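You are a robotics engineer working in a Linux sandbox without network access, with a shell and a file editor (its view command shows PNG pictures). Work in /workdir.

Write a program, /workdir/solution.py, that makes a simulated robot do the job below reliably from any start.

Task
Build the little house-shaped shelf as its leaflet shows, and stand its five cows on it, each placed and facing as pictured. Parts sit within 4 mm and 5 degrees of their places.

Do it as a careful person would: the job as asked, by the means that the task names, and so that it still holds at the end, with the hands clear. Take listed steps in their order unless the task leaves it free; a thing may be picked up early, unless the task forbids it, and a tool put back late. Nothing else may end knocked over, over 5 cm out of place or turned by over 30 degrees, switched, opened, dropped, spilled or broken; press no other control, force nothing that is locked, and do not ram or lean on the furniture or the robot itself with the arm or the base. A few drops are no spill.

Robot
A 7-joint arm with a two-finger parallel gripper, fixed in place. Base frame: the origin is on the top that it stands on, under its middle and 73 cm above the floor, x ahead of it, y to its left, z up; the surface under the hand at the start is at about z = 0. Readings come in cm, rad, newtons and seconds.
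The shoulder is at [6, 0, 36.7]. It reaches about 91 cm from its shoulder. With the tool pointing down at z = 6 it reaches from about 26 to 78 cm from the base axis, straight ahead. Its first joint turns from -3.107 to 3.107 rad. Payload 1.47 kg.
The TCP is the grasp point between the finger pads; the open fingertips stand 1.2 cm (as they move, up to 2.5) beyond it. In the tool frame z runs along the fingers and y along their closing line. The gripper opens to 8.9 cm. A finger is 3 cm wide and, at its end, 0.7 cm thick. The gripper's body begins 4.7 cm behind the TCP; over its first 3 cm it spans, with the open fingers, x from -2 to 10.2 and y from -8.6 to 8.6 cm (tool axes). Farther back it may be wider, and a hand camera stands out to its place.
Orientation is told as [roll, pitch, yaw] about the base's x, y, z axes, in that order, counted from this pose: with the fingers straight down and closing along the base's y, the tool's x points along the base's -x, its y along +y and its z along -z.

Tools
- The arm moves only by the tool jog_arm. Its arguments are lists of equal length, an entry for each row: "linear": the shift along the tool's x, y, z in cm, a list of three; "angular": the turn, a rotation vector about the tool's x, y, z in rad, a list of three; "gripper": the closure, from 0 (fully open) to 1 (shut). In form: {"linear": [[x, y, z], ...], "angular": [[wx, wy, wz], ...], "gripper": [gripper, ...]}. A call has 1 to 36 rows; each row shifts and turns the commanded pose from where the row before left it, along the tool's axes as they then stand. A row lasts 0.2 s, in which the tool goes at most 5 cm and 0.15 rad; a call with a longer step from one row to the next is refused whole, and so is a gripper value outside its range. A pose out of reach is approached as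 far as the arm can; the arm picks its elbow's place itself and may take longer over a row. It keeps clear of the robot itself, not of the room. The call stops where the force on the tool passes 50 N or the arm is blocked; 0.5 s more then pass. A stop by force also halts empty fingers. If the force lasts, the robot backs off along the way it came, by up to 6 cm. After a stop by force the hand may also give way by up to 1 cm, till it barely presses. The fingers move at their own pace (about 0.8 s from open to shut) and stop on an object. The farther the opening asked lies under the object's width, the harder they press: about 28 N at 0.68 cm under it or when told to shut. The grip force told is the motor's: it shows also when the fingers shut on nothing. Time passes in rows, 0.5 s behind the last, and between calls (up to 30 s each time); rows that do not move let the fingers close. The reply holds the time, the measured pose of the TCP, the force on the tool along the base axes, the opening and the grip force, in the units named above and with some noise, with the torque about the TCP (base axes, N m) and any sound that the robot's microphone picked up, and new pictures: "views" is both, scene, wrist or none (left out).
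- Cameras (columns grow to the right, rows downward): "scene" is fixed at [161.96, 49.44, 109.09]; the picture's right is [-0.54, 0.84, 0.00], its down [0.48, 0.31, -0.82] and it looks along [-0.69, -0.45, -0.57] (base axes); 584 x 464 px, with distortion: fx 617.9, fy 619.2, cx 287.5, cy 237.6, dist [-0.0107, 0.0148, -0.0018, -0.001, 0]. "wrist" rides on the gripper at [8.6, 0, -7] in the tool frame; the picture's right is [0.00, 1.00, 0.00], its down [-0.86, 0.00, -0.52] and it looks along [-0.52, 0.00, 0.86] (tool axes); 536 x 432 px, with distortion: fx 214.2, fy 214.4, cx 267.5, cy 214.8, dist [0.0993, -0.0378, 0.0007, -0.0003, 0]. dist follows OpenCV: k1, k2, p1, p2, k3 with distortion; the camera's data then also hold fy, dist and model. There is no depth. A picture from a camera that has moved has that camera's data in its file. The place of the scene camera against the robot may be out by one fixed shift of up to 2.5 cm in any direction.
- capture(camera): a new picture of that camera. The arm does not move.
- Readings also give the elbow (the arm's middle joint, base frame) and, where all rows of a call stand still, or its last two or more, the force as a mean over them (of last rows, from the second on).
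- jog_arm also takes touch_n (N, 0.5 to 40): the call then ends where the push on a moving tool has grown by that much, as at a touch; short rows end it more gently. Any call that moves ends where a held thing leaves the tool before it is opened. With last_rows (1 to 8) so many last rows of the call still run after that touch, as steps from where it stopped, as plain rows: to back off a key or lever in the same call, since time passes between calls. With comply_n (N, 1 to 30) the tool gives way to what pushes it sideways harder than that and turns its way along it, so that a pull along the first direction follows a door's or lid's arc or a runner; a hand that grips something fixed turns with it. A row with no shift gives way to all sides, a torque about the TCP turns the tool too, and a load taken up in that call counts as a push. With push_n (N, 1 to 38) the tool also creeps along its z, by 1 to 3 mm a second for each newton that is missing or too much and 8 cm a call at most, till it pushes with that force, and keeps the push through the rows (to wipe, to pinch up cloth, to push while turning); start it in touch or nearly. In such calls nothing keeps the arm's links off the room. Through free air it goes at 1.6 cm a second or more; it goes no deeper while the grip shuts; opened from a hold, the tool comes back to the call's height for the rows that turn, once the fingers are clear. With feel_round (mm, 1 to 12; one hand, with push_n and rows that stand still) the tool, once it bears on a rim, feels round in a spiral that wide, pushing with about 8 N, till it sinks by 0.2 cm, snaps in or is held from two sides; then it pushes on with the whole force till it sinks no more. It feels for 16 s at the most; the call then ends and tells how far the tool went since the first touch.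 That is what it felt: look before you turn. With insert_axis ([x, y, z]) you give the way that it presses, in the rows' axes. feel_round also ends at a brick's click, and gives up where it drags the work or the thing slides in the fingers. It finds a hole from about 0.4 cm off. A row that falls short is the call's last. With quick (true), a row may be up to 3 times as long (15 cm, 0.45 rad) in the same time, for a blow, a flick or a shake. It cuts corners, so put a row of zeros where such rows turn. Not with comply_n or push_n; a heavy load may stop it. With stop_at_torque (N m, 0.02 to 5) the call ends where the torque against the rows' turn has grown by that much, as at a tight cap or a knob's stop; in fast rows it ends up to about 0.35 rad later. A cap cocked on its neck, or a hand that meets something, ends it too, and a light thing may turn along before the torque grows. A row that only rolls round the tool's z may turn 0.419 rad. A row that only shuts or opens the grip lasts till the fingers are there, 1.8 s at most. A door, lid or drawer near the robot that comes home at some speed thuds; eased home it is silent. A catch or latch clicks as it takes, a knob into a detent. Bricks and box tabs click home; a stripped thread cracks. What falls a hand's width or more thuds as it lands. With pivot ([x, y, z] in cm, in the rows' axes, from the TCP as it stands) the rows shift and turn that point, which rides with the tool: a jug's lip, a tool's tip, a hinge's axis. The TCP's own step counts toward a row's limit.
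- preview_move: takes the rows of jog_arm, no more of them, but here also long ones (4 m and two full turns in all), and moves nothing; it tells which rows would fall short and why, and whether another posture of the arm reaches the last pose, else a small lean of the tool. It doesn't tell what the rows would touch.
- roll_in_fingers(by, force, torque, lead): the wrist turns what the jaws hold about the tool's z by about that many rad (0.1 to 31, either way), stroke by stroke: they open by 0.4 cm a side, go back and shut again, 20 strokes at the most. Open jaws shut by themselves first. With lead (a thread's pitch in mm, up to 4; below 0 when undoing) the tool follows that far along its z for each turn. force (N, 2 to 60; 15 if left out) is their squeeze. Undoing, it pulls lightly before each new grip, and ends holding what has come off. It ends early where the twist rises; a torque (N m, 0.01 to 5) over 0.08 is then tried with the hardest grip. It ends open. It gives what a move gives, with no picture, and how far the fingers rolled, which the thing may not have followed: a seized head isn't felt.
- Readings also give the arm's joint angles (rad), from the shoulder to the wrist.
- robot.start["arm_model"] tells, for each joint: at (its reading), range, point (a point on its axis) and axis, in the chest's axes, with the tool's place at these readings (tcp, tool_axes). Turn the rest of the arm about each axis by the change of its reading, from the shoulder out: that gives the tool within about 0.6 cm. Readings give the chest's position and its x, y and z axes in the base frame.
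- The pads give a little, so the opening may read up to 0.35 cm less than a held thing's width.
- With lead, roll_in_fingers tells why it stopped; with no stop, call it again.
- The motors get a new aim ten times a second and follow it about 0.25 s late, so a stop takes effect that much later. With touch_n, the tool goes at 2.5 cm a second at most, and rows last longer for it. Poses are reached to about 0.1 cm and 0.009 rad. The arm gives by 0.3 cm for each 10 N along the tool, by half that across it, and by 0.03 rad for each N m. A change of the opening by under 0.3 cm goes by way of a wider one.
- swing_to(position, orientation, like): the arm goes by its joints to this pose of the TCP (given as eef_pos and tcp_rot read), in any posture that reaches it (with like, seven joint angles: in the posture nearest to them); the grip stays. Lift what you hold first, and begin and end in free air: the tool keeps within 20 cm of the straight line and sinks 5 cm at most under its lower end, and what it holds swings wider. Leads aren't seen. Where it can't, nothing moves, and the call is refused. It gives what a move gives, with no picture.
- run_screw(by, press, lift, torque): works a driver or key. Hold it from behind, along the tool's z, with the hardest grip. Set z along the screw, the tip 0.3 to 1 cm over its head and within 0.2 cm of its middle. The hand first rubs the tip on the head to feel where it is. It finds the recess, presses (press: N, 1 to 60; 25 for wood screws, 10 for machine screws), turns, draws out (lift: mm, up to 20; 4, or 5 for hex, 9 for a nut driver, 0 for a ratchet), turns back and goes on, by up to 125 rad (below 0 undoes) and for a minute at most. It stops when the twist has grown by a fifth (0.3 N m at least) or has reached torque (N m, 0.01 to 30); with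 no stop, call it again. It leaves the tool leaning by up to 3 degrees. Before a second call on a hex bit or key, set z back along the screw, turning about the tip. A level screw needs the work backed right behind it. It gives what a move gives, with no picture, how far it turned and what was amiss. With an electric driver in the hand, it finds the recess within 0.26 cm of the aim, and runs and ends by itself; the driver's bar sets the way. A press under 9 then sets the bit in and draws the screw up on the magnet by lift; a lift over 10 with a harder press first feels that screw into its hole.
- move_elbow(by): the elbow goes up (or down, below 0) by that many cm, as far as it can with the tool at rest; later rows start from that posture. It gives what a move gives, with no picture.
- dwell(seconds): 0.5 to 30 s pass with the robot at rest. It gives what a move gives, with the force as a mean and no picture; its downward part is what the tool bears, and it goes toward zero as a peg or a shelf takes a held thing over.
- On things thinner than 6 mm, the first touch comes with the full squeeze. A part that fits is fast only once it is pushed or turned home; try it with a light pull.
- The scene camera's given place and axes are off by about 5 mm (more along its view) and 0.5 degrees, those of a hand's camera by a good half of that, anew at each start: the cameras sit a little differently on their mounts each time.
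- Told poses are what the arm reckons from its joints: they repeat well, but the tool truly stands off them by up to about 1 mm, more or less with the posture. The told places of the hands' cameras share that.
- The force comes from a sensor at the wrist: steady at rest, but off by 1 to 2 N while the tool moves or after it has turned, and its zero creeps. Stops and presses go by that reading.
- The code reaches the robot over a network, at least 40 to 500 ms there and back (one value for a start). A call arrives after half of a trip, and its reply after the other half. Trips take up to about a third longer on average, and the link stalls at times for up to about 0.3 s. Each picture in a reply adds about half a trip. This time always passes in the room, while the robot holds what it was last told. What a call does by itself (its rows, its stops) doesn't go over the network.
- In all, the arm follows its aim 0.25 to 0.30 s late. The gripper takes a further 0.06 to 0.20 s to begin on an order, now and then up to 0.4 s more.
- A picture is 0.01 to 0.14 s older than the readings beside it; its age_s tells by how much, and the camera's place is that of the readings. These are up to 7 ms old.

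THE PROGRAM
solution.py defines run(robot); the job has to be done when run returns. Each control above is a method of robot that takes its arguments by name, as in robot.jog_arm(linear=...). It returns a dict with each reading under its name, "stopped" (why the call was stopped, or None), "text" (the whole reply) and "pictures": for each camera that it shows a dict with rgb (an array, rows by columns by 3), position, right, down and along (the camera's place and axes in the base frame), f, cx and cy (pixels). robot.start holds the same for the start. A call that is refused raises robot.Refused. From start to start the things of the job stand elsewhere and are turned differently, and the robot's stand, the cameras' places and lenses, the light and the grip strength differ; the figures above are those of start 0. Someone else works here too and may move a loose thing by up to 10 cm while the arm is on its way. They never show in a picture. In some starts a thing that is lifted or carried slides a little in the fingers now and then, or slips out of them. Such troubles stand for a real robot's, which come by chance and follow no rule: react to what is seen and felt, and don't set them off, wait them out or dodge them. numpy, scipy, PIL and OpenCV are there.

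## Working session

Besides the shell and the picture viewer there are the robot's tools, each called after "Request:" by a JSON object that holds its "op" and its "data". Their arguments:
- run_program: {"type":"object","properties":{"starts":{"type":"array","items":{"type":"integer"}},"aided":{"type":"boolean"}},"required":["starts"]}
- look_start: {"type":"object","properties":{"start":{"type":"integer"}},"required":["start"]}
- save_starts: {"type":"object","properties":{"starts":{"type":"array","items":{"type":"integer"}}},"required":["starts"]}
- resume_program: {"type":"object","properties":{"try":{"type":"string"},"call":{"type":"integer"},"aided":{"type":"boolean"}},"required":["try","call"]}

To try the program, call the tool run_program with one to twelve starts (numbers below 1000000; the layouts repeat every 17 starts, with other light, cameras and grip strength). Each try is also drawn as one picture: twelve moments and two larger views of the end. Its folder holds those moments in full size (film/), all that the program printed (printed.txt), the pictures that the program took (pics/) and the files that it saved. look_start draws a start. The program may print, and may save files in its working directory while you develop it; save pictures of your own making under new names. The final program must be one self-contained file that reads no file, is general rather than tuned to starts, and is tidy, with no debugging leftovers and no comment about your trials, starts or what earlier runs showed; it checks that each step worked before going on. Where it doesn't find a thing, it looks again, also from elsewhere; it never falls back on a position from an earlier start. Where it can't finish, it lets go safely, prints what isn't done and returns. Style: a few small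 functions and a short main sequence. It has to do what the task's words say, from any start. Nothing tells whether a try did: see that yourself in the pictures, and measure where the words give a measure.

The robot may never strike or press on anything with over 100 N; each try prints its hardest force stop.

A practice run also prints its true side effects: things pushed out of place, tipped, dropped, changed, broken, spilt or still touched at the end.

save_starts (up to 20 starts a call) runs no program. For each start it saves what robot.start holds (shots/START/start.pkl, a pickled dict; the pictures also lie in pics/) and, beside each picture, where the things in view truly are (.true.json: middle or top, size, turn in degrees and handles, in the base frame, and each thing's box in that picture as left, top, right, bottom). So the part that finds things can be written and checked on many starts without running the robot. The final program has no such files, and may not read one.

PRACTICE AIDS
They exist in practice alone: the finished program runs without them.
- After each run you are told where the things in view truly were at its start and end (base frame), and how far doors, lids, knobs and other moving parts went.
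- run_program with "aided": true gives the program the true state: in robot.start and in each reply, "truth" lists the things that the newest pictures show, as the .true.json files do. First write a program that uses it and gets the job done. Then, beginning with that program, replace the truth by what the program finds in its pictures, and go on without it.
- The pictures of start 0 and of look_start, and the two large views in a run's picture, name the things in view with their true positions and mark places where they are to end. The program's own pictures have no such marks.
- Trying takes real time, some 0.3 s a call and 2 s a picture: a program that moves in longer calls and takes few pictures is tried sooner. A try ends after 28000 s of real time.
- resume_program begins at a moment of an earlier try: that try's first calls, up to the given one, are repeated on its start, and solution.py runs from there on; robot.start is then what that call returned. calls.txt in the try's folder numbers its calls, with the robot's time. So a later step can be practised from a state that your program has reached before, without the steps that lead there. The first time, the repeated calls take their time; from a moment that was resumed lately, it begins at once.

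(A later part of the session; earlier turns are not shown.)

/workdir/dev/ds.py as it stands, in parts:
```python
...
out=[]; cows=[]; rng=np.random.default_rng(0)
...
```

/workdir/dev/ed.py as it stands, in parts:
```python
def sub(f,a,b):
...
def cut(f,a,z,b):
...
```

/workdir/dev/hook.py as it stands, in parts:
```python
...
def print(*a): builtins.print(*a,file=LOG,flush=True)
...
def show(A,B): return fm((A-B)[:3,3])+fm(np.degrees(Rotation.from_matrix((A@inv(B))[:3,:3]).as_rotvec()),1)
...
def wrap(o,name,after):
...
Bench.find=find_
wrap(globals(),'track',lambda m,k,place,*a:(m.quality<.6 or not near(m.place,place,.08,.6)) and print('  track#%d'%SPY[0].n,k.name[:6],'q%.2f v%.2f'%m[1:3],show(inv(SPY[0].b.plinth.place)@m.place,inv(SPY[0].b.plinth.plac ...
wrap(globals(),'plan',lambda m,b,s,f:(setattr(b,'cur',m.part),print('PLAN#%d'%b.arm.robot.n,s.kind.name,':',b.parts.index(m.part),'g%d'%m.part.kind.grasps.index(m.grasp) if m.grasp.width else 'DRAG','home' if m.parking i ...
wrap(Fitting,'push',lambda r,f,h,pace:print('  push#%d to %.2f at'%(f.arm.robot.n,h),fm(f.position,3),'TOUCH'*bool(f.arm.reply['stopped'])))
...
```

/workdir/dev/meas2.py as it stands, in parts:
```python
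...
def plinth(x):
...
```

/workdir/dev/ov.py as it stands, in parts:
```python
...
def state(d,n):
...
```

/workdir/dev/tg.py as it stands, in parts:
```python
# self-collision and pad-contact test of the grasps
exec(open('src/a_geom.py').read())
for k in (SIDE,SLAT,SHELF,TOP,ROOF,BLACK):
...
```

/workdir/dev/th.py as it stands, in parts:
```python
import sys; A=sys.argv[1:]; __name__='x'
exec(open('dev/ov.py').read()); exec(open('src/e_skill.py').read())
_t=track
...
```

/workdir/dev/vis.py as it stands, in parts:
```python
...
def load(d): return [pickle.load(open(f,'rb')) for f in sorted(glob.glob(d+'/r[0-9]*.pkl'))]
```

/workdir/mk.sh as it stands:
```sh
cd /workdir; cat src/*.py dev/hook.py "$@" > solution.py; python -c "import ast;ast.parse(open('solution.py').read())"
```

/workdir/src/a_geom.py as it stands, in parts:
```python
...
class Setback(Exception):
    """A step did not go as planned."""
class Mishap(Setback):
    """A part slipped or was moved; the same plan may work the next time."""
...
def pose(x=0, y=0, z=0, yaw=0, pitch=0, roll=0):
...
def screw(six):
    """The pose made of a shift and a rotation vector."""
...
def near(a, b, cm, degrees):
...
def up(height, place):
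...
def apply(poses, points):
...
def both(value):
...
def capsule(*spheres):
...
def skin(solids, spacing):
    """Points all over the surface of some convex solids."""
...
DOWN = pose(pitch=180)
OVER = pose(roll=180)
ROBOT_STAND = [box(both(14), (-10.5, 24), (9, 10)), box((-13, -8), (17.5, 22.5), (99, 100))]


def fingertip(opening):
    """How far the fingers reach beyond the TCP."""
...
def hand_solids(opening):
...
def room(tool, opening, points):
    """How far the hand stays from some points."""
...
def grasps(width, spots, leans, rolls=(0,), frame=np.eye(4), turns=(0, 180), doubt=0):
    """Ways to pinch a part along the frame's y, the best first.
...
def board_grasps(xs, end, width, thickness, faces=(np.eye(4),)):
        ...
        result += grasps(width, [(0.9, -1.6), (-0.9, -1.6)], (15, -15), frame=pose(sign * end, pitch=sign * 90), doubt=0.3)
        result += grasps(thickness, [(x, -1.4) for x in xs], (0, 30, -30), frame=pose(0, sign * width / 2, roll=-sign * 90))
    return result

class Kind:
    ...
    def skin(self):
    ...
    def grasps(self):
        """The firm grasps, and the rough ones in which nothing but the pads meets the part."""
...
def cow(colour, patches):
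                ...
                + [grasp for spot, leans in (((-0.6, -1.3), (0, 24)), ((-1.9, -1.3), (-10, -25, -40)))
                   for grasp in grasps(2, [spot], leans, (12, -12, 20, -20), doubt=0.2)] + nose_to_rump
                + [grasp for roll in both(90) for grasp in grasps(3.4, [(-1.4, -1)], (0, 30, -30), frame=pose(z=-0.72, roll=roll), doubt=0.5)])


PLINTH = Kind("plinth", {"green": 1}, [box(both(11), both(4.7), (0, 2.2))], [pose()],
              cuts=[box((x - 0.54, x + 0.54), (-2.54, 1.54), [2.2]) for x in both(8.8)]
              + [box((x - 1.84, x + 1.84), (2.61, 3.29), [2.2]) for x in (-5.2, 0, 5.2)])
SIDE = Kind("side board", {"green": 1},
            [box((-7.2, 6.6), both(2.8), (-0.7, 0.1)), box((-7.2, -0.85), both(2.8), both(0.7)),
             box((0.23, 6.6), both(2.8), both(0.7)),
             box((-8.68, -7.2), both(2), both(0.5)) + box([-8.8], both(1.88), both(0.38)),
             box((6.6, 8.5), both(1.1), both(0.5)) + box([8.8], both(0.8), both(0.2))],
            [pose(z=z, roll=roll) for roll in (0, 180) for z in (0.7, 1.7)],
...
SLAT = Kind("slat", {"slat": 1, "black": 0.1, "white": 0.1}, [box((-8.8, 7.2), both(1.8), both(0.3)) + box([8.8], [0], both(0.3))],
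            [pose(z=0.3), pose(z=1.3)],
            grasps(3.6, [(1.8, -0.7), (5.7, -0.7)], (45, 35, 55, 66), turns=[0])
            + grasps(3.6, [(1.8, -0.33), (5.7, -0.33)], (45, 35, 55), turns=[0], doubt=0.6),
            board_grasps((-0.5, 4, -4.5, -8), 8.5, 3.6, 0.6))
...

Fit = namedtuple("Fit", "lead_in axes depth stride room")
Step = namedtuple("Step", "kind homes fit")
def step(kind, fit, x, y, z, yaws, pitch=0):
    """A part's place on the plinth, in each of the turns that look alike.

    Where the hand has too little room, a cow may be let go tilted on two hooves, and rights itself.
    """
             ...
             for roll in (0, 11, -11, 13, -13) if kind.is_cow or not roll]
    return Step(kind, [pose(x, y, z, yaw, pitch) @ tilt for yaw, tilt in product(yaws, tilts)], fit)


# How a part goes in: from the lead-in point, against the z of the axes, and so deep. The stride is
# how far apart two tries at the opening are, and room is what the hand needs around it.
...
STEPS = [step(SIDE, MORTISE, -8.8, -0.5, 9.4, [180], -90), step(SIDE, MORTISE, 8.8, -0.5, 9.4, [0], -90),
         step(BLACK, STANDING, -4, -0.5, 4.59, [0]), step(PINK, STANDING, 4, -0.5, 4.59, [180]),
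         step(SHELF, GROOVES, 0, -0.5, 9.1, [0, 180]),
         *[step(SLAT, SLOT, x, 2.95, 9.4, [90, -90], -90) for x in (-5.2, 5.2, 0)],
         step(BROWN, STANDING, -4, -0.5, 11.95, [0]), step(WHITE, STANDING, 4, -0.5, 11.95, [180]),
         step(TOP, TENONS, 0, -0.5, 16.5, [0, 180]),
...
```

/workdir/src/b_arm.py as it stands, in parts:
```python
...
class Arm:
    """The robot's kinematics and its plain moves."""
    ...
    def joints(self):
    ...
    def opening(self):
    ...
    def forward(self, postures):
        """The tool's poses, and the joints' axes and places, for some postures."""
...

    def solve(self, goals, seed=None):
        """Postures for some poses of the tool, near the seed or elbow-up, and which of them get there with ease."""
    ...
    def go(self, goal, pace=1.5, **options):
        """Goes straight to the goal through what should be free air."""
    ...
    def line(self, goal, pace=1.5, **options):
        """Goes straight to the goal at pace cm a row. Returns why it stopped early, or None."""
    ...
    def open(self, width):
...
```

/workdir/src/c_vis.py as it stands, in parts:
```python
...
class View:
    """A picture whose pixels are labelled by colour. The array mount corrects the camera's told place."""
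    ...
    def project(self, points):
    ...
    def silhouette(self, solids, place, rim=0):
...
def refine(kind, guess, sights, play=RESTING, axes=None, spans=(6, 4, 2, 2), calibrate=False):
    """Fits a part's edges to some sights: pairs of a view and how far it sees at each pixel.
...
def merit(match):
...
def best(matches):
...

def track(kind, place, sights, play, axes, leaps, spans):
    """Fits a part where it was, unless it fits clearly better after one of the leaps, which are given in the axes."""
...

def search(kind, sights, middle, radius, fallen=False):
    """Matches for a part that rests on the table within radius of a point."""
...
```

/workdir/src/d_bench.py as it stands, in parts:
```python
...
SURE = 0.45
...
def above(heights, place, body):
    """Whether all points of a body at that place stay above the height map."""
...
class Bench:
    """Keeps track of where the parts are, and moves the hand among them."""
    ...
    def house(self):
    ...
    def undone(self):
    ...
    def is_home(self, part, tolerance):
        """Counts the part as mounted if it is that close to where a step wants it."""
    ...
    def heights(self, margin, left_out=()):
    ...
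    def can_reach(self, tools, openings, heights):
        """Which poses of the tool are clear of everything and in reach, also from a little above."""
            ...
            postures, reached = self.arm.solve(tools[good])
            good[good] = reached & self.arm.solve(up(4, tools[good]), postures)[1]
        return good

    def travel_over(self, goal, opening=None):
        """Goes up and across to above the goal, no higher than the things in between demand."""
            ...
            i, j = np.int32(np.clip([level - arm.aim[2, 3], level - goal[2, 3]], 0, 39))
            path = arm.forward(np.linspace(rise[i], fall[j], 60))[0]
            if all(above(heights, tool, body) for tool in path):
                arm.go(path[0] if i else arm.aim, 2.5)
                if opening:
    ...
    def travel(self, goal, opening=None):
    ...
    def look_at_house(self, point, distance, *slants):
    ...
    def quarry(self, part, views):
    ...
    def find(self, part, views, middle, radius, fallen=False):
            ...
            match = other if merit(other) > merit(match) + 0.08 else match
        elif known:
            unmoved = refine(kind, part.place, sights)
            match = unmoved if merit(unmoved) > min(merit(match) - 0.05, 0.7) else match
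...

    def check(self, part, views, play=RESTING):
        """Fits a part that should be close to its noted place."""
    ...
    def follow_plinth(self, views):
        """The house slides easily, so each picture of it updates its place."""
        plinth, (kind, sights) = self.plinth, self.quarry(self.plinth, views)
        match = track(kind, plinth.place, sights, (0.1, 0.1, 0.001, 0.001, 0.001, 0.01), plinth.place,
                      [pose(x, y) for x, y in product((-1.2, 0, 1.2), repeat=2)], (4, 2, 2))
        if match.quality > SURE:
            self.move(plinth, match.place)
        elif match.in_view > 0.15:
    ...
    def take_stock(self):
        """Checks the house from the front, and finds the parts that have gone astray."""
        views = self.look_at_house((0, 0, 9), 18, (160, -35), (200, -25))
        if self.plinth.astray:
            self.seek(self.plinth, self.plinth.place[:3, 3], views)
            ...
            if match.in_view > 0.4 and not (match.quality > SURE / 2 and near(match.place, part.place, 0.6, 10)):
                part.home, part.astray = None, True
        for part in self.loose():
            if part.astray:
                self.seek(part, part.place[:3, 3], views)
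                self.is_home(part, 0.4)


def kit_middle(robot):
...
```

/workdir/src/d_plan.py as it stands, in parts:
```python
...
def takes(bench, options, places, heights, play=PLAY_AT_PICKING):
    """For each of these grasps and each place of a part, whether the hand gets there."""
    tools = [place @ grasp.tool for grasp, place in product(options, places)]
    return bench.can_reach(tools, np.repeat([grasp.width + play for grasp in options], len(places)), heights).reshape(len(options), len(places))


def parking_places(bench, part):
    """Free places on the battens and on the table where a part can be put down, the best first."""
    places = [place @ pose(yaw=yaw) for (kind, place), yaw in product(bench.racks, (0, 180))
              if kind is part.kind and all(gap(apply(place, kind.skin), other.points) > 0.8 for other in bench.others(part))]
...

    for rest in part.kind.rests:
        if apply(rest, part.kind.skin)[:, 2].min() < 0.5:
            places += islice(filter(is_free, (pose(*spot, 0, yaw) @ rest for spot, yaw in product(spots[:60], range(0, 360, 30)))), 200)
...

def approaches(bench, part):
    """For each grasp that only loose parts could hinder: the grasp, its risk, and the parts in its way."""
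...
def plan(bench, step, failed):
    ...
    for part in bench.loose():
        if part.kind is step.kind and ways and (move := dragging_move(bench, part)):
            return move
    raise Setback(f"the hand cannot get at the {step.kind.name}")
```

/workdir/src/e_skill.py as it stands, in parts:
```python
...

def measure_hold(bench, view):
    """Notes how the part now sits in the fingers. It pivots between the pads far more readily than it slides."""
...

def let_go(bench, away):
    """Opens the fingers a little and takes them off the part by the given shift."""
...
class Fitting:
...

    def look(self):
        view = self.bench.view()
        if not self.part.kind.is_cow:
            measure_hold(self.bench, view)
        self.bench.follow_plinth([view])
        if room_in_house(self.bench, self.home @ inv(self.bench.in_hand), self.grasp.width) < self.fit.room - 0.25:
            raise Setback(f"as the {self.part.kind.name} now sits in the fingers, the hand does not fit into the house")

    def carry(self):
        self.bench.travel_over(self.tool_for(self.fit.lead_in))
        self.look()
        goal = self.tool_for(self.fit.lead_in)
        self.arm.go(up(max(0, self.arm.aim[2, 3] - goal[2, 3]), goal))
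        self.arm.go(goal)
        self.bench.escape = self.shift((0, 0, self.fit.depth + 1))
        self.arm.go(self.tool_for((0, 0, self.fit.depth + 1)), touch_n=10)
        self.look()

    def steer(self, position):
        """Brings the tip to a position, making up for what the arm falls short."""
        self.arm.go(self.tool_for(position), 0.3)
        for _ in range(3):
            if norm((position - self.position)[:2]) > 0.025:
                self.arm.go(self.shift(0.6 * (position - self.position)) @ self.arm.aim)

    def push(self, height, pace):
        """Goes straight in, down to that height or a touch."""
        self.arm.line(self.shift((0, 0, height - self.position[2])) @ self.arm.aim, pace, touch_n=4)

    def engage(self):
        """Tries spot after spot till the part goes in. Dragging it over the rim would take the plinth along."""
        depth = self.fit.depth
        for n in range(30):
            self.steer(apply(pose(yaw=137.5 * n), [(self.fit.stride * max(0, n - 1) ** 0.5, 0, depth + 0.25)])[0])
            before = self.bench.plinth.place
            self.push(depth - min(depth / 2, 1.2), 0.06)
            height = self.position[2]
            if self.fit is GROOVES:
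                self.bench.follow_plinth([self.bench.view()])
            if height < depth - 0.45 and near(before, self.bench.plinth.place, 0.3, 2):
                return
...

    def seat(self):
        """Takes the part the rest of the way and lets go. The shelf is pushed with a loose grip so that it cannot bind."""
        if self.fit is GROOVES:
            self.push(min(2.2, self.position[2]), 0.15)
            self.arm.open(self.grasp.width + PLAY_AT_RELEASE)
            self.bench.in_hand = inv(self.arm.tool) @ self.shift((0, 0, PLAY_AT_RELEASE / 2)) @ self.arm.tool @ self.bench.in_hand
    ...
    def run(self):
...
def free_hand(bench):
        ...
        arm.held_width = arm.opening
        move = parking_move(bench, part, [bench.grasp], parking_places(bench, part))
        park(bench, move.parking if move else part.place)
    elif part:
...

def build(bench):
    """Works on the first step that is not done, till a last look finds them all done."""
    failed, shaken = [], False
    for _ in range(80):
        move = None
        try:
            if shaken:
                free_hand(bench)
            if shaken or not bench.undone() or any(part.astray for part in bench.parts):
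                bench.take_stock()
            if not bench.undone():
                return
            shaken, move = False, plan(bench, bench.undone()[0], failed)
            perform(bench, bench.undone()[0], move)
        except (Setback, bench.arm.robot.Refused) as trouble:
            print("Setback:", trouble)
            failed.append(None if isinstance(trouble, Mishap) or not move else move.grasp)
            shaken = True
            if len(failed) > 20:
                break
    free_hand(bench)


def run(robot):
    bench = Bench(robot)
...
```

View /workdir/v/a.png

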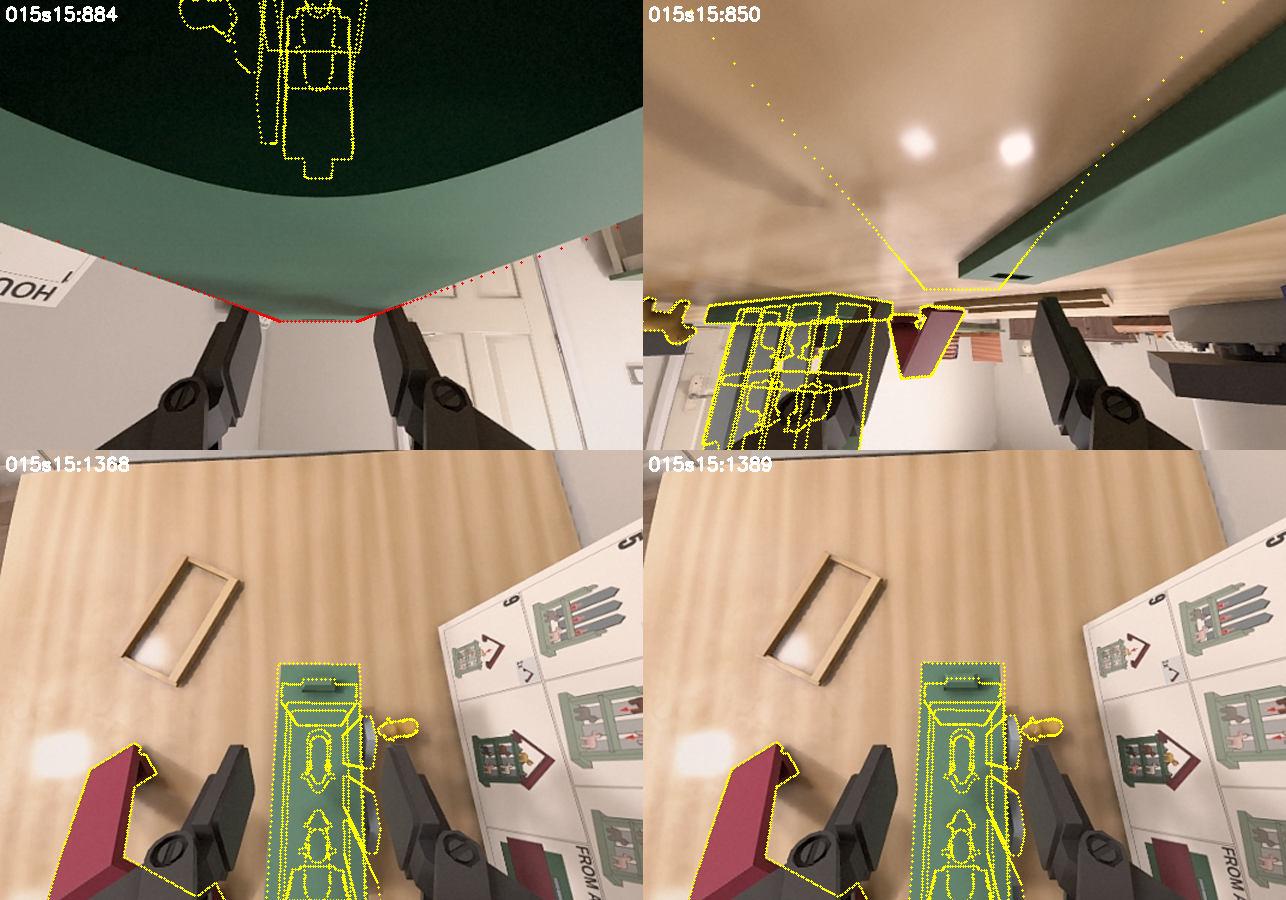

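```bash
cd /workdir; cat > /tmp/t.py <<'EOF'
__name__='x'
exec(open('dev/ov.py').read()); np.set_printoptions(suppress=True,precision=2,linewidth=200)
FA=[capsule(*[(0,y,0,4.5) for y in both(3.5)],*[(0,y,-28,4.5) for y in both(2)])]
def fore(arm,q):
    _,ax,pt=arm.forward(q); F=np.eye(4); F[:3]=np.stack([np.cross(ax[:,5],ax[:,4]),ax[:,5],ax[:,4],pt[:,5]],-1)[0]; return F
ims=[]
for s in sorted(glob.glob('shots/*/start.pkl'))[:6]:
    class R: start=pickle.load(open(s,'rb'))
    a=Arm(R); v=View(R.start['pictures']['scene'],np.zeros(6)); F=fore(a,a.joints[None]); im=cv2.resize(v.picture['rgb'][...,::-1],None,fx=2,fy=2,interpolation=2)
    for sol,P,c in ((FA,F,(0,0,255)),(hand_solids(8.8)[8:10],a.tool,(0,255,255))):
        m=cv2.resize(np.uint8(v.silhouette(sol,P)),None,fx=2,fy=2); cv2.drawContours(im,cv2.findContours(m,0,1)[0],-1,c)
    ims.append(cv2.getRectSubPix(im,(260,340),tuple(2*v.project([F[:3,3]])[0])))
print(apply(inv(F),[R.start['elbow']]))
cv2.imwrite('v/a.png',np.hstack(ims))
b,r=state('runs/015_start15',441); F=fore(b.arm,b.arm.joints[None]); E=ConvexHull(FA[0]).equations
for p in b.house(): L=apply(inv(F),p.points); d=(E[:,:3]@L.T+E[:,3:]).max(0); print(p.kind.name,d.min().round(1),L[d.argmin()])
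EOF
rm -f v/a.png; python /tmp/t.py
```

```text
[[  7.79  -0.33 -34.35]]
shelf board 4.7 [ 7.72 -7.18  3.6 ]
side board 1.3 [ 5.02 -6.   -7.25]
side board 3.0 [5.36 5.28 4.93]
slat -0.0 [2.83 2.47 3.38]
slat -1.5 [ 2.62 -4.6  -4.25]
slat -1.8 [ 2.72 -1.07 -0.43]
pink cow 8.2 [10.4  -9.64  3.75]
brown cow 3.2 [ 6.98 -1.37  3.27]
white cow 2.6 [ 6.86 -4.85 -0.58]
black cow 8.9 [10.65 -5.99  7.45]
```

View /workdir/v/a.png

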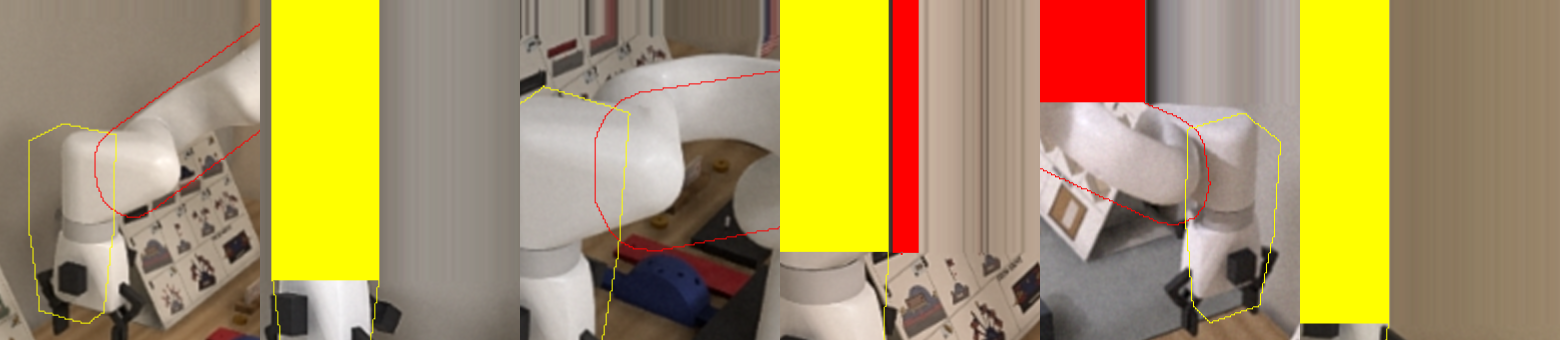

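```bash
cd /workdir; cat >> /tmp/t.py <<'EOF'
for s in sorted(glob.glob('shots/*/start.pkl'))[:6:2]:
    class R: start=pickle.load(open(s,'rb'))
    a=Arm(R); F=fore(a,a.joints[None]); print(apply(inv(F),[R.start['pictures']['scene']['position']]))
EOF
python /tmp/t.py | tail -3; cat dev/tp.sh; cat dev/tp.py
```

```text
[[-54.62 155.73 -22.4 ]]
[[-52.02  91.18  -1.88]]
[[ -66.66 -137.8   -42.66]]
export OMP_NUM_THREADS=1; (python dev/tp.py 0 2 4 6 8 10 12 14 16 > /tmp/o0 2>&1 & python dev/tp.py 1 3 5 7 9 11 13 15 > /tmp/o1 2>&1; wait); cat /tmp/o0 /tmp/o1 | sort -n -s
import sys,pickle,glob,time
exec(''.join(open(f).read() for f in sorted(glob.glob('src/[a-d]_*.py'))))
LAY=pickle.load(open('dev/layouts.pkl','rb'))
def world(n):
    class R: start=pickle.load(open(f'shots/{n}/start.pkl','rb'))
    b=Bench(R); tr=list(LAY[n])
    for p in b.parts:
        k=p.kind; key={'plinth':'green pl'}.get(k.name,k.name); ts=[t for t in tr if key in t['name']]
        if not ts: p.place=pose(b.plinth.place[0,3],b.plinth.place[1,3]-{5:34,10:33,15:30}[n],0,-90); continue
        t=ts[0]; tr.remove(t)
        p.place=pose(*t['centre'][:2],0,t['yaw']+{'side board':180,'slat':90,'leaflet':90}.get(k.name,0))@k.rests[k in(SIDE,SLAT)]
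    b.fixtures=np.vstack([b.fixtures,apply(b.leaflet.place,skin(WALL,.5))]); b.racks=[(p.kind,p.place) for p in b.parts if p.kind in(SIDE,SLAT)]; v=View(R.start['pictures']['scene'],b.mount); v.label[:]=0; b.bare=cKDTree(bare_table(b,[v]))
    return b
if __name__=='__main__':
  for n in map(int,sys.argv[1:]):
    b=world(n); o=[]; t0=time.time()
    for s in STEPS:
        p=min([p for p in b.parts if p.kind is s.kind and p.home is None],key=lambda p:abs(norm(p.place[:2,3])-50)); w=s.kind.name[:3]
        try:
            for i in range(6):
                p,g,h,park=plan(b,s,[]); w+=':'+p.kind.name[:3]*(p.kind is not s.kind)+('%d'%p.kind.grasps.index(g) if g.width else 'DRAG')
                if park is None: w+=' bcdefg'[[h is x for x in s.homes].index(True)].strip(); break
                w+='P'; p.place=park
        except Setback as e:
            p=[p for p in b.loose() if p.kind is s.kind][0]
            w+=':FAIL%s'%[s.kind.firm.index(g) for g in ways_to_mount(b,s)]
        if p.kind is not s.kind: p=[p for p in b.loose() if p.kind is s.kind][0]
        p.home=s.homes[0]; p.place=b.plinth.place@p.home; o.append(w)
    print(n,round(time.time()-t0),' '.join(o),flush=True)
```

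```bash
cd /workdir; sh dev/tp.sh > /tmp/tp_old; cd dev; cat > p.py <<'EOF'
from ed import *
g,a,c,d,pl,e='a_geom.py','b_arm.py','c_vis.py','d_bench.py','d_plan.py','e_skill.py'
sub(g,'''(17.5, 22.5), (99, 100))]
''','''(17.5, 22.5), (99, 100))]
FOREARM = skin([capsule((0, 0.3, 0, 3.9), (0, -6, 0, 3.9), (0, -6, -8, 3.9), (0, 0, -24, 4.5))], 0.8)
''')
sub(g,'''        result += grasps(thickness, [(x, -1.4)''','''        result += grasps(thickness, [(0, -2.4)], [0], frame=pose(sign * end, pitch=sign * 90) @ pose(yaw=90), doubt=0.3)
        result += grasps(thickness, [(x, -1.4)''')
sub(g,''' + nose_to_rump
''',''' + nose_to_rump
                + grasps(2, [(-0.8, -0.5), (-1.6, 0.6)], (0, -20, 20), (0, 15, -15, 28, -28), OVER, doubt=0.4)
''')
sub(g,'"lead_in axes depth stride room"','"lead_in axes depth stages stride tries room"')
cut(g,'# How a part goes in','STEPS = ','''# How a part goes in: from the lead-in point, against the z of the axes, and so deep. It is checked when
# as much is left as the stages tell. The stride is how far apart the tries at the opening are along x
# and y, and room is what the hand needs around it.
MORTISE = Fit((0, 0, 4.5), pose(), 1.6, [0.8], (0.12, 0.07), 16, 0.25)
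SLOT = Fit((0, 1, 3), pose(), 1.6, [0.8], (0.03, 0.05), 30, 0.1)
GROOVES = Fit((0, 0, 8), pose(roll=90), 5.6, [4.8, 3.6, 2.2], (0.07, 0.1), 8, 1)
TENONS = Fit((0, 0, 3.5), pose(), 2.2, [1.3], (0.15, 0.15), 7, 0.1)
TENON_ENDS = Fit((0, 0, 2.5), pose(), 1.2, [0.45], (0.15, 0.15), 8, 0.25)
STANDING = Fit((0, 0, 1.5), pose(), 0, [], (0, 0), 0, 0.3)

''')
sub(a,'''    def solve(self''','''    def wrists(self, postures):
        """The forearm's poses for some postures."""
        _, axes, points = self.forward(postures)
        return np.stack([np.cross(axes[:, 5], axes[:, 4]), axes[:, 5], axes[:, 4], points[:, 5]], axis=2)

    def solve(self''')
cut(c,'def track(','def search(','')
sub(d,'''            good[good] = reached & self.arm.solve(up(4, tools[good]), postures)[1]
''','''            clear = [above(heights, wrist, FOREARM) for wrist in self.arm.wrists(postures)]
            good[good] = reached & clear & self.arm.solve(up(4, tools[good]), postures)[1]
''')
sub(d,'''            path = arm.forward(np.linspace(rise[i], fall[j], 60))[0]
            if all(above(heights, tool, body) for tool in path):
''','''            postures = np.linspace(rise[i], fall[j], 60)
            path = arm.forward(postures)[0]
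            if all(above(heights, tool, body) and above(heights, wrist, FOREARM) for tool, wrist in zip(path, arm.wrists(postures))):
''')
cut(d,'''        elif known:
''','''    def check(''','''        found = match.quality > SURE
        if known and not fallen:
            unmoved = refine(kind, part.place, sights)
            if merit(unmoved) > min(merit(match) - 0.05, SURE if kind.is_cow else 0.7) or not found:
                match, found = unmoved, unmoved.quality > 0.6 * SURE
        if found and match.in_view > 0.3:
            self.move(part, match.place)
            return True
        return False

''')
cut(d,'''        match = track(kind, plinth''','''        if match.quality > SURE:
            self.move(plinth''','''        match = refine(kind, plinth.place, sights, (0.1, 0.1, 0.001, 0.001, 0.001, 0.01), spans=(4, 2, 2))
        if match.quality < 0.85 and match.in_view > 0.15:
            other = best(refine(kind, plinth.place @ pose(x, y), sights) for x, y in product((-0.7, 0, 0.7), (-0.7, 0, 0.7, 1.4)))
            match = other if other.quality > match.quality + 0.12 and other.in_view > 0.15 else match
''')
sub(d,'''        """Checks the house from the front, and finds the parts that have gone astray."""
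        views = self.look_at_house((0, 0, 9), 18, (160, -35), (200, -25))
''','''        """Checks the house from the front, and finds the parts that have gone astray. Returns the slats that lean."""
        views, leaning = self.look_at_house((0, 0, 9), 18, (160, -35), (200, -25)), []
''')
sub(d,'''                part.home, part.astray = None, True
''','''                part.home, part.astray = None, True
            elif part.kind is SLAT and not near(match.place @ pose(8), part.place @ pose(8), 0.35, 5):
                leaning.append(part)
''')
sub(d,'''                self.is_home(part, 0.4)
''','''                self.is_home(part, 0.4)
        return leaning
''')
sub(pl,'''    """For each of these grasps and each place of a part, whether the hand gets there."""
    tools = [place @ grasp.tool for grasp, place in product(options, places)]
    return bench.can_reach(tools, np.repeat([grasp.width + play for grasp in options], len(places)), heights).reshape(len(options), len(places))


def parking_places(bench, part):
    """Free places on the battens and on the table where a part can be put down, the best first."""
''','''    """For each of these grasps and each place of a part, whether the hand gets there with its camera high enough to see."""
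    tools = np.reshape([place @ grasp.tool for grasp, place in product(options, places)], (-1, 4, 4))
    good = bench.can_reach(tools, np.repeat([grasp.width + play for grasp in options], len(places)), heights) & (tools[:, 2, 0] > -0.45)
    return good.reshape(len(options), len(places))


def parking_places(bench, part, rests=None):
    """Free places on the battens and on the table where a part can be put down, the best first."""
''')
sub(pl,'''    for rest in part.kind.rests:
        if apply''','''    for rest in rests or part.kind.rests:
        if apply''')
sub(pl,'''def approaches(bench''','''def tipping_move(bench, part, options):
    """A move that sets the part on open table, as near to lying as one of the grasps allows; or None."""
    for share in (0.2, 0.4, 0.6, 1):
        turns = [Rotation.align_vectors([rest[2, :3]], [part.place[2, :3]])[0].as_rotvec() for rest in part.kind.rests]
        tipped = [rest @ screw([0, 0, 0, *share * turn]) for rest, turn in zip(part.kind.rests, turns)]
        rests = [up(-apply(rest, part.kind.skin)[:, 2].min(), rest) for rest in tipped]
        if move := parking_move(bench, part, options, parking_places(bench, part, rests)):
            return move
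    return None


def approaches(bench''')
sub(pl,'''        if part.kind is step.kind and ways and (move := dragging_move(bench, part)):
            return move
''','''        if part.kind is step.kind and ways:
            free = [way.grasp for way in sorted(approaches(bench, part), key=lambda way: way.risk + 0.5 * failed.count(way.grasp)) if not way.blockers]
            if move := tipping_move(bench, part, free[:10]) or dragging_move(bench, part):
                return move
''')
cut(e,'def measure_hold','def let_go','''def refit_hold(bench, view, pivot):
    """Two fits of the held part: as it last sat, give or take a pivot about the pads, and as it may have slid between them."""
    kind, place, pads = bench.held.kind, bench.arm.tool @ bench.in_hand, bench.arm.tool @ pose(z=1.4)
    sights = bench.sights([view], bench.held)
    still = refine(kind, place, sights, (0.01, 0.01, 0.01, 0.001, pivot, 0.001), pads, (2, 2))
    return still, best(refine(kind, pads @ slip @ inv(pads) @ place, sights, (0.3, 0.02, 0.3, 0.004, 0.1, 0.004), pads)
                       for slip in (SLIPS if still.quality < 0.85 else [pose()]))


def straighten(bench, slat):
    """Nearly shuts the fingers around the tip of a leaning slat, so that it stands up again."""
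    for tool in (bench.plinth.place @ pose(*slat.home[:2, 3], 17.3 + fingertip(1), turn) @ DOWN for turn in (0, 180)):
        if bench.can_reach([tool], 3.2, bench.heights(1, bench.house()))[0] and all(
                room(tool, 3.2, member.points) > 0.2 for member in bench.house()):
            bench.travel(up(2, tool), 3.2)
            bench.arm.line(tool, 0.3, touch_n=5)
            for width in (2.4, 1.6, 0.9, 1.6, 3.2):
                bench.arm.open(width)
            return bench.arm.go(up(3, tool))


''')
cut(e,'''    def look(self):
        view = self.bench''','''    def steer(''','''    def look(self):
        """Follows the house, and tells whether the part still sits in the fingers as it did."""
        bench, view = self.bench, self.bench.view()
        if not self.part.kind.is_cow:
            still, slid = refit_hold(bench, view, 0.03 if self.part.kind in (SIDE, SLAT) else 0.0005)
            if slid.quality > still.quality + 0.15:
                return False
            bench.in_hand = inv(self.arm.tool) @ still.place
        bench.follow_plinth([view])
        return True

    def measure(self):
        """Measures how a board sits in the fingers. This is done in front of the house, where it stands out from the table."""
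        bench = self.bench
        stations = [pose(*bench.plinth.place[:3, :3] @ (x, y, 0)) @ self.tool_for((0, 0, self.fit.depth + 2))
                    for y, x in product((-10, -6, 0), (0, 5, -5))]
        bench.travel_over(stations[self.arm.solve(stations)[1].argmax()])
        view = bench.view()
        match = refit_hold(bench, view, 0.0005)[1]
        if match.quality < SURE / 2:
            raise Setback(f"the {self.part.kind.name} has shifted too far in the fingers")
        bench.in_hand = inv(self.arm.tool) @ match.place
        bench.follow_plinth([view])
        if room_in_house(bench, self.home @ inv(bench.in_hand), self.grasp.width) < self.fit.room - 0.25:
            raise Mishap(f"as the {self.part.kind.name} now sits in the fingers, the hand does not fit into the house")

    def carry(self):
        """Takes the part to just before its opening."""
        for _ in range(2):
            if not self.part.kind.is_cow:
                self.measure()
            self.bench.travel_over(self.tool_for(self.fit.lead_in))
            self.look()
            goal = self.tool_for(self.fit.lead_in)
            self.arm.go(up(max(0, self.arm.aim[2, 3] - goal[2, 3]), goal))
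            self.arm.go(goal)
            self.bench.escape = self.shift((0, 0, self.fit.depth + 1))
            self.arm.go(self.tool_for((0, 0, self.fit.depth + 1)), touch_n=10)
            if self.look():
                return

''')
cut(e,'''    def engage(self''','''    def seat(''','''    def enter(self):
        """Pushes the part some way in. Tells whether it went without meeting a rim, turning or taking the house along."""
        for height in self.fit.stages:
            house = self.bench.plinth.place
            self.push(height, 0.06)
            if self.position[2] > height + 0.35:
                return False
            if self.part.kind not in (SIDE, SLAT) and not (self.look() and near(house, self.bench.plinth.place, 0.28, 1.5)):
                return False
        return True

    def withdraw(self):
        """Draws the part clear of the house, and tells whether it still sits in the fingers as it did."""
        for _ in range(3):
            self.arm.go(self.shift((0, 0, self.fit.depth + 0.8 - self.position[2])) @ self.arm.aim, 0.3)
            steady = self.look()
            if self.position[2] > self.fit.depth + 0.4:
                return steady
        raise Setback(f"the {self.part.kind.name} is stuck")

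    def engage(self):
        """Tries spot after spot till the part goes in. Dragging it over the rim would take the plinth along."""
        for n in range(self.fit.tries):
            spot = pose(yaw=137.5 * n)[:2, 0] * self.fit.stride * max(0, n - 1) ** 0.5
            self.steer(np.r_[spot, self.fit.depth + 0.25])
            if self.enter():
                return
            if not self.withdraw():
                self.carry()
        raise Setback(f"the {self.part.kind.name} does not go in")

''')
sub(e,'''            self.push(min(2.2, self.position[2]), 0.15)
''','')
sub(e,'''        move = parking_move(bench, part, [bench.grasp], parking_places(bench, part))
''','''        move = parking_move(bench, part, [bench.grasp], parking_places(bench, part)) or tipping_move(bench, part, [bench.grasp])
''')
cut(e,'def build(','def run(robot','''def build(bench):
    """Works on the first step that is not done, till a last look finds them all done or one of them resists."""
    failed, shaken, attempts = [], False, []
    while attempts.count(len(bench.undone())) < 12:
        move = None
        attempts.append(len(bench.undone()))
        try:
            if shaken:
                free_hand(bench)
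            if shaken or len(bench.undone()) < 4 or any(part.astray for part in bench.parts):
                for slat in bench.take_stock():
                    straighten(bench, slat)
            if not bench.undone():
                return
            shaken, move = False, plan(bench, bench.undone()[0], failed)
            perform(bench, bench.undone()[0], move)
        except (Setback, bench.arm.robot.Refused) as trouble:
            print("Setback:", trouble)
            failed += [move.grasp] if move and not isinstance(trouble, Mishap) else []
            shaken = True
    free_hand(bench)


''')
cut('dev/hook.py',"wrap(globals(),'track'","wrap(globals(),'plan'",'''_fp=Bench.follow_plinth
def fp_(b,views):
    old=b.plinth.place
    try: _fp(b,views)
    finally:
        k,S=b.quarry(b.plinth,views); m=refine(k,b.plinth.place,S,[.001]*6,spans=(2,))
        if m.quality<.6 or not near(b.plinth.place,old,.12,.6): print('  house#%d'%b.arm.robot.n,'q%.2f v%.2f'%m[1:3],show(inv(old)@b.plinth.place,pose()))
Bench.follow_plinth=fp_
wrap(globals(),'refit_hold',lambda r,b,v,p:(r[0].quality<.8 or not near(r[0].place,r[1].place,.15,1)) and print('  hold#%d'%b.arm.robot.n,'q%.2f/%.2f v%.2f'%(r[0].quality,*r[1][1:3]),show(inv(b.plinth.place)@r[1].place,inv(b.plinth.place)@b.arm.tool@b.in_hand)))
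wrap(globals(),'straighten',lambda r,b,s:print('PLAN#%d straighten'%b.arm.robot.n))
''')
EOF
python p.py; cd ..; sh mk.sh; sh dev/tp.sh > /tmp/tp_new; cut -d' ' -f1,3- /tmp/tp_old > /tmp/a; cut -d' ' -f1,3- /tmp/tp_new > /tmp/b; diff /tmp/a /tmp/b | grep '^[<>]' | cut -c1-200; cut -d' ' -f2 /tmp/tp_new | tr '\n' ' '
```

```text
< 0 sid:3 sid:6 bla:4b pin:4b she:1 sla:0b sla:14P:8b sla:19P:0b bro:0P:4d whi:5e top:DRAGP:1 yel:11P:0 roo:0
< 1 sid:2 sid:0 bla:4b pin:4b she:1 sla:0b sla:0b sla:0b bro:19P:4d whi:2P:5e top:2 yel:0 roo:0
< 2 sid:2 sid:0 bla:0P:4b pin:4b she:1 sla:15P:8b sla:15P:8b sla:15P:8b bro:1P:4d whi:5e top:0 yel:0 roo:0
< 3 sid:16P:0 sid:23P:0 bla:4b pin:137P:4b she:1 sla:0b sla:0b sla:0b bro:10P:4d whi:12P:5e top:0 yel:0 roo:0
< 4 sid:37P:3 sid:493P:16P:0 bla:4b pin:4b she:1 sla:0b sla:0b sla:0b bro:4d whi:2P:5e top:2 yel:0 roo:0
< 5 sid:21P:3 sid:16P:0 bla:4b pin:4b she:1 sla:0b sla:0b sla:1b bro:4d whi:11P:5e top:0 yel:0 roo:0
< 6 sid:2 sid:0 bla:200P:4b pin:0P:4b she:1 sla:0b sla:0b sla:0b bro:roo0P:4d whi:8c top:0 yel:0 roo:0
> 0 sid:3 sid:6 bla:4b pin:4b she:1 sla:0b sla:14P:8b sla:19P:0b bro:0P:4d whi:5e top:DRAGP:5 yel:13P:0 roo:0
> 1 sid:2 sid:0 bla:4b pin:4b she:1 sla:0b sla:0b sla:0b bro:19P:4d whi:2P:5e top:8 yel:0 roo:0
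> 2 sid:2 sid:0 bla:0P:4b pin:4b she:1 sla:15P:8b sla:15P:8b sla:15P:8b bro:1P:4d whi:5e top:2 yel:0 roo:0
> 3 sid:16P:0 sid:26P:0 bla:4b pin:137P:4b she:1 sla:0b sla:0b sla:0b bro:10P:4d whi:12P:5e top:8 yel:0 roo:0
> 4 sid:37P:3 sid:497P:16P:0 bla:4b pin:4b she:1 sla:0b sla:0b sla:0b bro:4d whi:2P:5e top:8 yel:0 roo:0
> 5 sid:21P:3 sid:16P:0 bla:4b pin:4b she:1 sla:0b sla:0b sla:1b bro:4d whi:13P:5e top:2 yel:0 roo:0
> 6 sid:2 sid:0 bla:200P:4b pin:0P:4b she:1 sla:0b sla:0b sla:0b bro:roo0P:4d whi:8c top:8 yel:0 roo:0
< 8 sid:3 sid:16P:0 bla:4b pin:4b she:1 sla:0b sla:15P:0b sla:14P:0b bro:1P:4d whi:5e top:1 yel:1 roo:0
< 9 sid:0 sid:0 bla:0P:4b pin:0P:4b she:1 sla:15P:0b sla:16P:1b sla:16P:1b bro:0P:4d whi:5e top:0 yel:0 roo:3
> 8 sid:3 sid:16P:0 bla:4b pin:4b she:1 sla:0b sla:15P:0b sla:14P:0b bro:1P:4d whi:5e top:5 yel:1 roo:0
> 9 sid:0 sid:0 bla:0P:4b pin:0P:4b she:1 sla:15P:0b sla:24P:1b sla:23P:1b bro:0P:4d whi:5e top:0 yel:0 roo:3
< 11 sid:1 sid:0 bla:5b pin:4b she:1 sla:1b sla:16P:1b sla:14P:1b bro:0P:4d whi:5e top:0 yel:0 roo:2
< 12 sid:16P:0 sid:493P:16P:0 bla:4b pin:0P:4b she:1 sla:2b sla:0b sla:0b bro:4d whi:0P:5e top:2 yel:4 roo:0
< 13 sid:0 sid:0 bla:4b pin:4b she:10 sla:0b sla:0b sla:1b bro:4d whi:8c top:1 yel:0 roo:1
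< 14 sid:0 sid:3P:6 bla:0P:4b pin:4b she:5 sla:0b sla:1b sla:14P:8b bro:4d whi:0P:5e top:0 yel:0 roo:0
< 15 sid:0 sid:99P:2P:0 bla:4b pin:DRAGP:4b she:1 sla:roo0P:3b sla:0b sla:2b bro:4d whi:0P:5e top:0 yel:0 roo:0
< 16 sid:16P:0 sid:16P:0 bla:4b pin:4b she:1 sla:0b sla:1b sla:15P:0b bro:4d whi:13P:5e top:2 yel:0 roo:0
> 11 sid:1 sid:0 bla:5b pin:4b she:1 sla:1b sla:24P:1b sla:14P:1b bro:0P:4d whi:5e top:0 yel:0 roo:2
> 12 sid:16P:0 sid:497P:16P:0 bla:4b pin:0P:4b she:1 sla:2b sla:0b sla:0b bro:4d whi:0P:5e top:68P:2 yel:4 roo:0
> 13 sid:0 sid:0 bla:4b pin:4b she:10 sla:0b sla:0b sla:1b bro:4d whi:8c top:2 yel:0 roo:1
> 14 sid:0 sid:3P:6 bla:0P:4b pin:4b she:5 sla:0b sla:1b sla:14P:8b bro:4d whi:0P:5e top:8 yel:0 roo:0
> 15 sid:0 sid:99P:2P:0 bla:4b pin:DRAGP:4b she:1 sla:roo0P:3b sla:0b sla:2b bro:4d whi:0P:5e top:18P:0 yel:0 roo:0
> 16 sid:16P:0 sid:16P:0 bla:4b pin:4b she:1 sla:0b sla:1b sla:15P:0b bro:4d whi:13P:5e top:8 yel:0 roo:0
14 10 10 9 12 9 9 13 11 12 6 8 17 6 9 18 8 
```

```bash
cd /workdir; cat > dev/cw.py <<'EOF'
# cow placements: truth before/after release, measured
import sys,re
for d in sys.argv[1:]:
    cur=None; out=[]
    for l in open(d+'/log.txt'):
        if l.startswith('PLAN') or l.startswith('Setback'):
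            cur=dict(n=l.split()[1],g=l.split()[5],T=[],p='',c='') if 'home' in l and 'cow' in l else None
            if cur: out.append(cur)
        elif cur and 'TRUE' in l and cur['n']+' cow' in l: cur['T'].append(l.split('cow ')[1].strip())
        elif cur and l.startswith('  push'): cur['p']=l.split(' at ')[1].strip()[:-5]; cur['T']=cur['T'][-1:]
        elif cur and cur['p'] and l.startswith('  check') and cur['n'][:4] in l and not cur['c']: cur['c']=l[l.index('('):].strip()
    for c in out:
        if c['p']: print(re.sub(r'(?<![0-9])0\.','.',' '.join([d[5:8]+'s'+d[14:],c['n'][:3],c['g'],c['T'][0],'P',c['p'],'->',c['T'][-1],'M',c['c']])))
EOF
python dev/cw.py runs/015_*
```

```text
015s0 bla g4 (-3.9 -1.0 5.7) .0 11 P (-.069 1.172 .044)  -> (-4.1 -.7 4.6) 2.0 0 M (-.05 -.18 -.04)(.4 .3 .8)
015s0 pin g4 (4.0 -.2 5.6) 2.0 11 P (-.027 .048 .078)  -> (4.1 -.5 4.6) 5.0 0 M (.12 .06 -.02)(.4 -.3 5.2)
015s0 bla g8 (-4.1 -.8 5.6) 3.0 14 P (-.060 .034 .060)  -> (-4.2 -.4 4.6) 6.0 0 M (-.18 .10 -.04)(.2 -.4 4.6)
015s1 bla g4 (-3.8 -.9 5.6) -1.0 11 P (.007 -.081 .086)  -> (-3.9 -.5 4.6) 2.0 0 M (.11 -.01 -.05)(-.0 .2 .4)
015s1 pin g4 (4.0 -.2 5.6) 3.0 12 P (-.098 .014 0 -> (4.0 -.3 4.6) 3.0 0 M (.09 .23 -.05)(.1 -.4 3.4)
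015s15 bla g4 (-4.0 -.9 5.7) .0 11 P (-.004 -.105 0 -> (-4.0 -.7 4.6) 3.0 0 M (.03 -.12 -.02)(.5 -.1 2.5)
015s15 pin g4 (3.8 -.2 5.6) 1.0 11 P (-.048 .042 .056)  -> (3.9 -.5 4.6) 3.0 0 M (-.09 .09 -.01)(.2 -.3 2.5)
015s15 bro g4 (-4.1 -.9 13.1) .0 13 P (-.101 .016 0 -> (-4.1 -.8 12.0) 2.0 0 M (-.04 -.20 .02)(-.0 .0 .7)
015s15 whi g5 (3.9 -1.0 13.1) 1.0 13 P (.056 -.034 .092)  -> (3.9 -.5 12.0) -1.0 0 M (-.08 .04 .01)(.1 .1 -.3)
015s3 bla g4 (-3.7 -.8 5.7) 1.0 11 P (.025 .024 0 -> (-3.7 -.7 4.6) 3.0 0 M (.14 -.07 -.00)(.2 .3 2.8)
015s3 pin g4 (4.1 -.1 5.7) .0 11 P (.050 .029 .046)  -> (4.1 -.4 4.6) 2.0 0 M (.07 .11 -.01)(.2 -.6 2.1)
015s4 bla g4 (-4.1 -.8 5.6) 2.0 11 P (-.151 .013 0 -> (-4.2 -.6 4.6) 3.0 0 M (-.29 -.04 -.08)(.0 .5 2.4)
```

```bash
cd /workdir/dev; cat > p.py <<'EOF'
from ed import *
g,a,c,d,pl,e='a_geom.py','b_arm.py','c_vis.py','d_bench.py','d_plan.py','e_skill.py'
cut(g,'''    Where the hand has too little room''','''    return Step(''','''    Where the hand has too little room, a cow may be let go tilted on two hooves. As it rights
    itself it turns a little, which is allowed for.
    """
    tilts = [pose(0, -0.45 * sign, -1.92, -2 * sign, roll=sign * roll) @ pose(0, 0.56 * sign, 1.92)
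             for sign, roll in ((0, 0), (1, 11), (-1, 11), (1, 13), (-1, 13)) if kind.is_cow or not sign]
''')
EOF
python p.py; cd ..; sh mk.sh; OMP_NUM_THREADS=1 python dev/tp.py 1 6 11
```

```text
1 9 sid:2 sid:0 bla:4d pin:4d she:1 sla:0b sla:0b sla:0b bro:19P:5d whi:2P:5e top:8 yel:0 roo:0
6 8 sid:2 sid:0 bla:200P:4d pin:0P:4d she:1 sla:0b sla:0b sla:0b bro:roo0P:5d whi:5e top:8 yel:0 roo:0
11 7 sid:1 sid:0 bla:5d pin:4d she:1 sla:1b sla:24P:1b sla:14P:1b bro:0P:5d whi:5e top:0 yel:0 roo:2
```

```bash
cd /workdir; cat > /tmp/t.py <<'EOF'
exec(open('src/a_geom.py').read()); np.set_printoptions(suppress=True,precision=2,linewidth=200)
for k in (2,3,8,9):
    H=np.vstack([PLINTH.skin]+[apply(s.homes[0],s.kind.skin) for s in STEPS[:k]]); s=STEPS[k]; sign=-1 if k==9 else 1
    for gi in (2,4,5,8):
        g=s.kind.firm[gi]
        print(k,gi,*[np.array([room(s.homes[0]@pose(0,-dy*sign,-1.92,-yaw*sign,roll=sign*roll)@pose(0,.56*sign,1.92)@g.tool,2.5,H) for roll in (11,13,15)]) for dy,yaw in ((.56,0),(.45,0),(.56,2),(.45,2),(.5,1))])
EOF
python /tmp/t.py
```

```text
2 2 [0.18 0.16 0.13] [0.19 0.15 0.1 ] [0.2  0.18 0.14] [0.21 0.16 0.11] [0.21 0.16 0.12]
2 4 [0.36 0.64 0.59] [0.3  0.63 0.56] [0.22 0.63 0.6 ] [0.12 0.57 0.58] [0.26 0.64 0.58]
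2 5 [0.4  0.74 0.67] [0.3  0.75 0.69] [0.25 0.67 0.68] [0.18 0.57 0.7 ] [0.26 0.7  0.71]
2 8 [0.48 0.74 0.74] [0.38 0.73 0.74] [0.3  0.69 0.69] [0.23 0.69 0.69] [0.34 0.72 0.71]
3 2 [0.18 0.16 0.12] [0.19 0.14 0.1 ] [0.2  0.18 0.14] [0.21 0.16 0.12] [0.21 0.16 0.12]
3 4 [0.36 0.65 0.58] [0.3  0.62 0.58] [0.22 0.63 0.6 ] [0.12 0.57 0.6 ] [0.26 0.64 0.58]
3 5 [0.4  0.73 0.66] [0.3  0.75 0.68] [0.25 0.67 0.69] [0.18 0.57 0.7 ] [0.26 0.7  0.7 ]
3 8 [0.48 0.74 0.74] [0.38 0.73 0.74] [0.3  0.69 0.69] [0.23 0.69 0.69] [0.34 0.72 0.71]
8 2 [-0.59 -0.4  -0.18] [-0.64 -0.42 -0.21] [-0.53 -0.31 -0.1 ] [-0.53 -0.38 -0.19] [-0.59 -0.37 -0.16]
8 4 [0.08 0.31 0.54] [0.   0.23 0.46] [0.12 0.34 0.55] [0.04 0.26 0.49] [0.06 0.28 0.51]
8 5 [0.17 0.4  0.64] [0.13 0.35 0.56] [0.25 0.46 0.67] [0.17 0.39 0.62] [0.19 0.4  0.61]
8 8 [0.34 0.53 0.62] [0.27 0.51 0.61] [0.33 0.42 0.52] [0.31 0.41 0.51] [0.33 0.47 0.56]
9 2 [-0.59 -0.38 -0.18] [-0.64 -0.46 -0.24] [-0.53 -0.36 -0.14] [-0.59 -0.42 -0.2 ] [-0.59 -0.42 -0.2 ]
9 4 [0.06 0.29 0.54] [0.   0.23 0.46] [0.12 0.35 0.55] [0.04 0.27 0.49] [0.06 0.29 0.51]
9 5 [0.18 0.4  0.64] [0.1  0.34 0.59] [0.21 0.44 0.67] [0.15 0.36 0.62] [0.15 0.39 0.64]
9 8 [0.33 0.53 0.62] [0.26 0.5  0.61] [0.33 0.42 0.52] [0.31 0.41 0.51] [0.32 0.47 0.56]
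```

```bash
cd /workdir/dev; cat > p.py <<'EOF'
from ed import *
g,a,c,d,pl,e='a_geom.py','b_arm.py','c_vis.py','d_bench.py','d_plan.py','e_skill.py'
cut(g,'''    tilts = [pose(0, -0.45''','''    return Step(''','''    tilts = [pose(0, -0.5 * sign, -1.92, -1.8 * sign, roll=13 * sign) @ pose(0, 0.56 * sign, 1.92)
             for sign in (0, 1, -1) if kind.is_cow or not sign]
''')
sub(g,'(0, 0), 0, 0.3)','(0, 0), 0, 0.27)')
EOF
python p.py; cd ..; sh mk.sh; OMP_NUM_THREADS=1 python dev/tp.py 1 6
```

```text
1 9 sid:2 sid:0 bla:4b pin:4b she:1 sla:0b sla:0b sla:0b bro:19P:4b whi:2P:4c top:8 yel:0 roo:0
6 8 sid:2 sid:0 bla:200P:4b pin:0P:4b she:1 sla:0b sla:0b sla:0b bro:roo0P:5b whi:4c top:8 yel:0 roo:0
```

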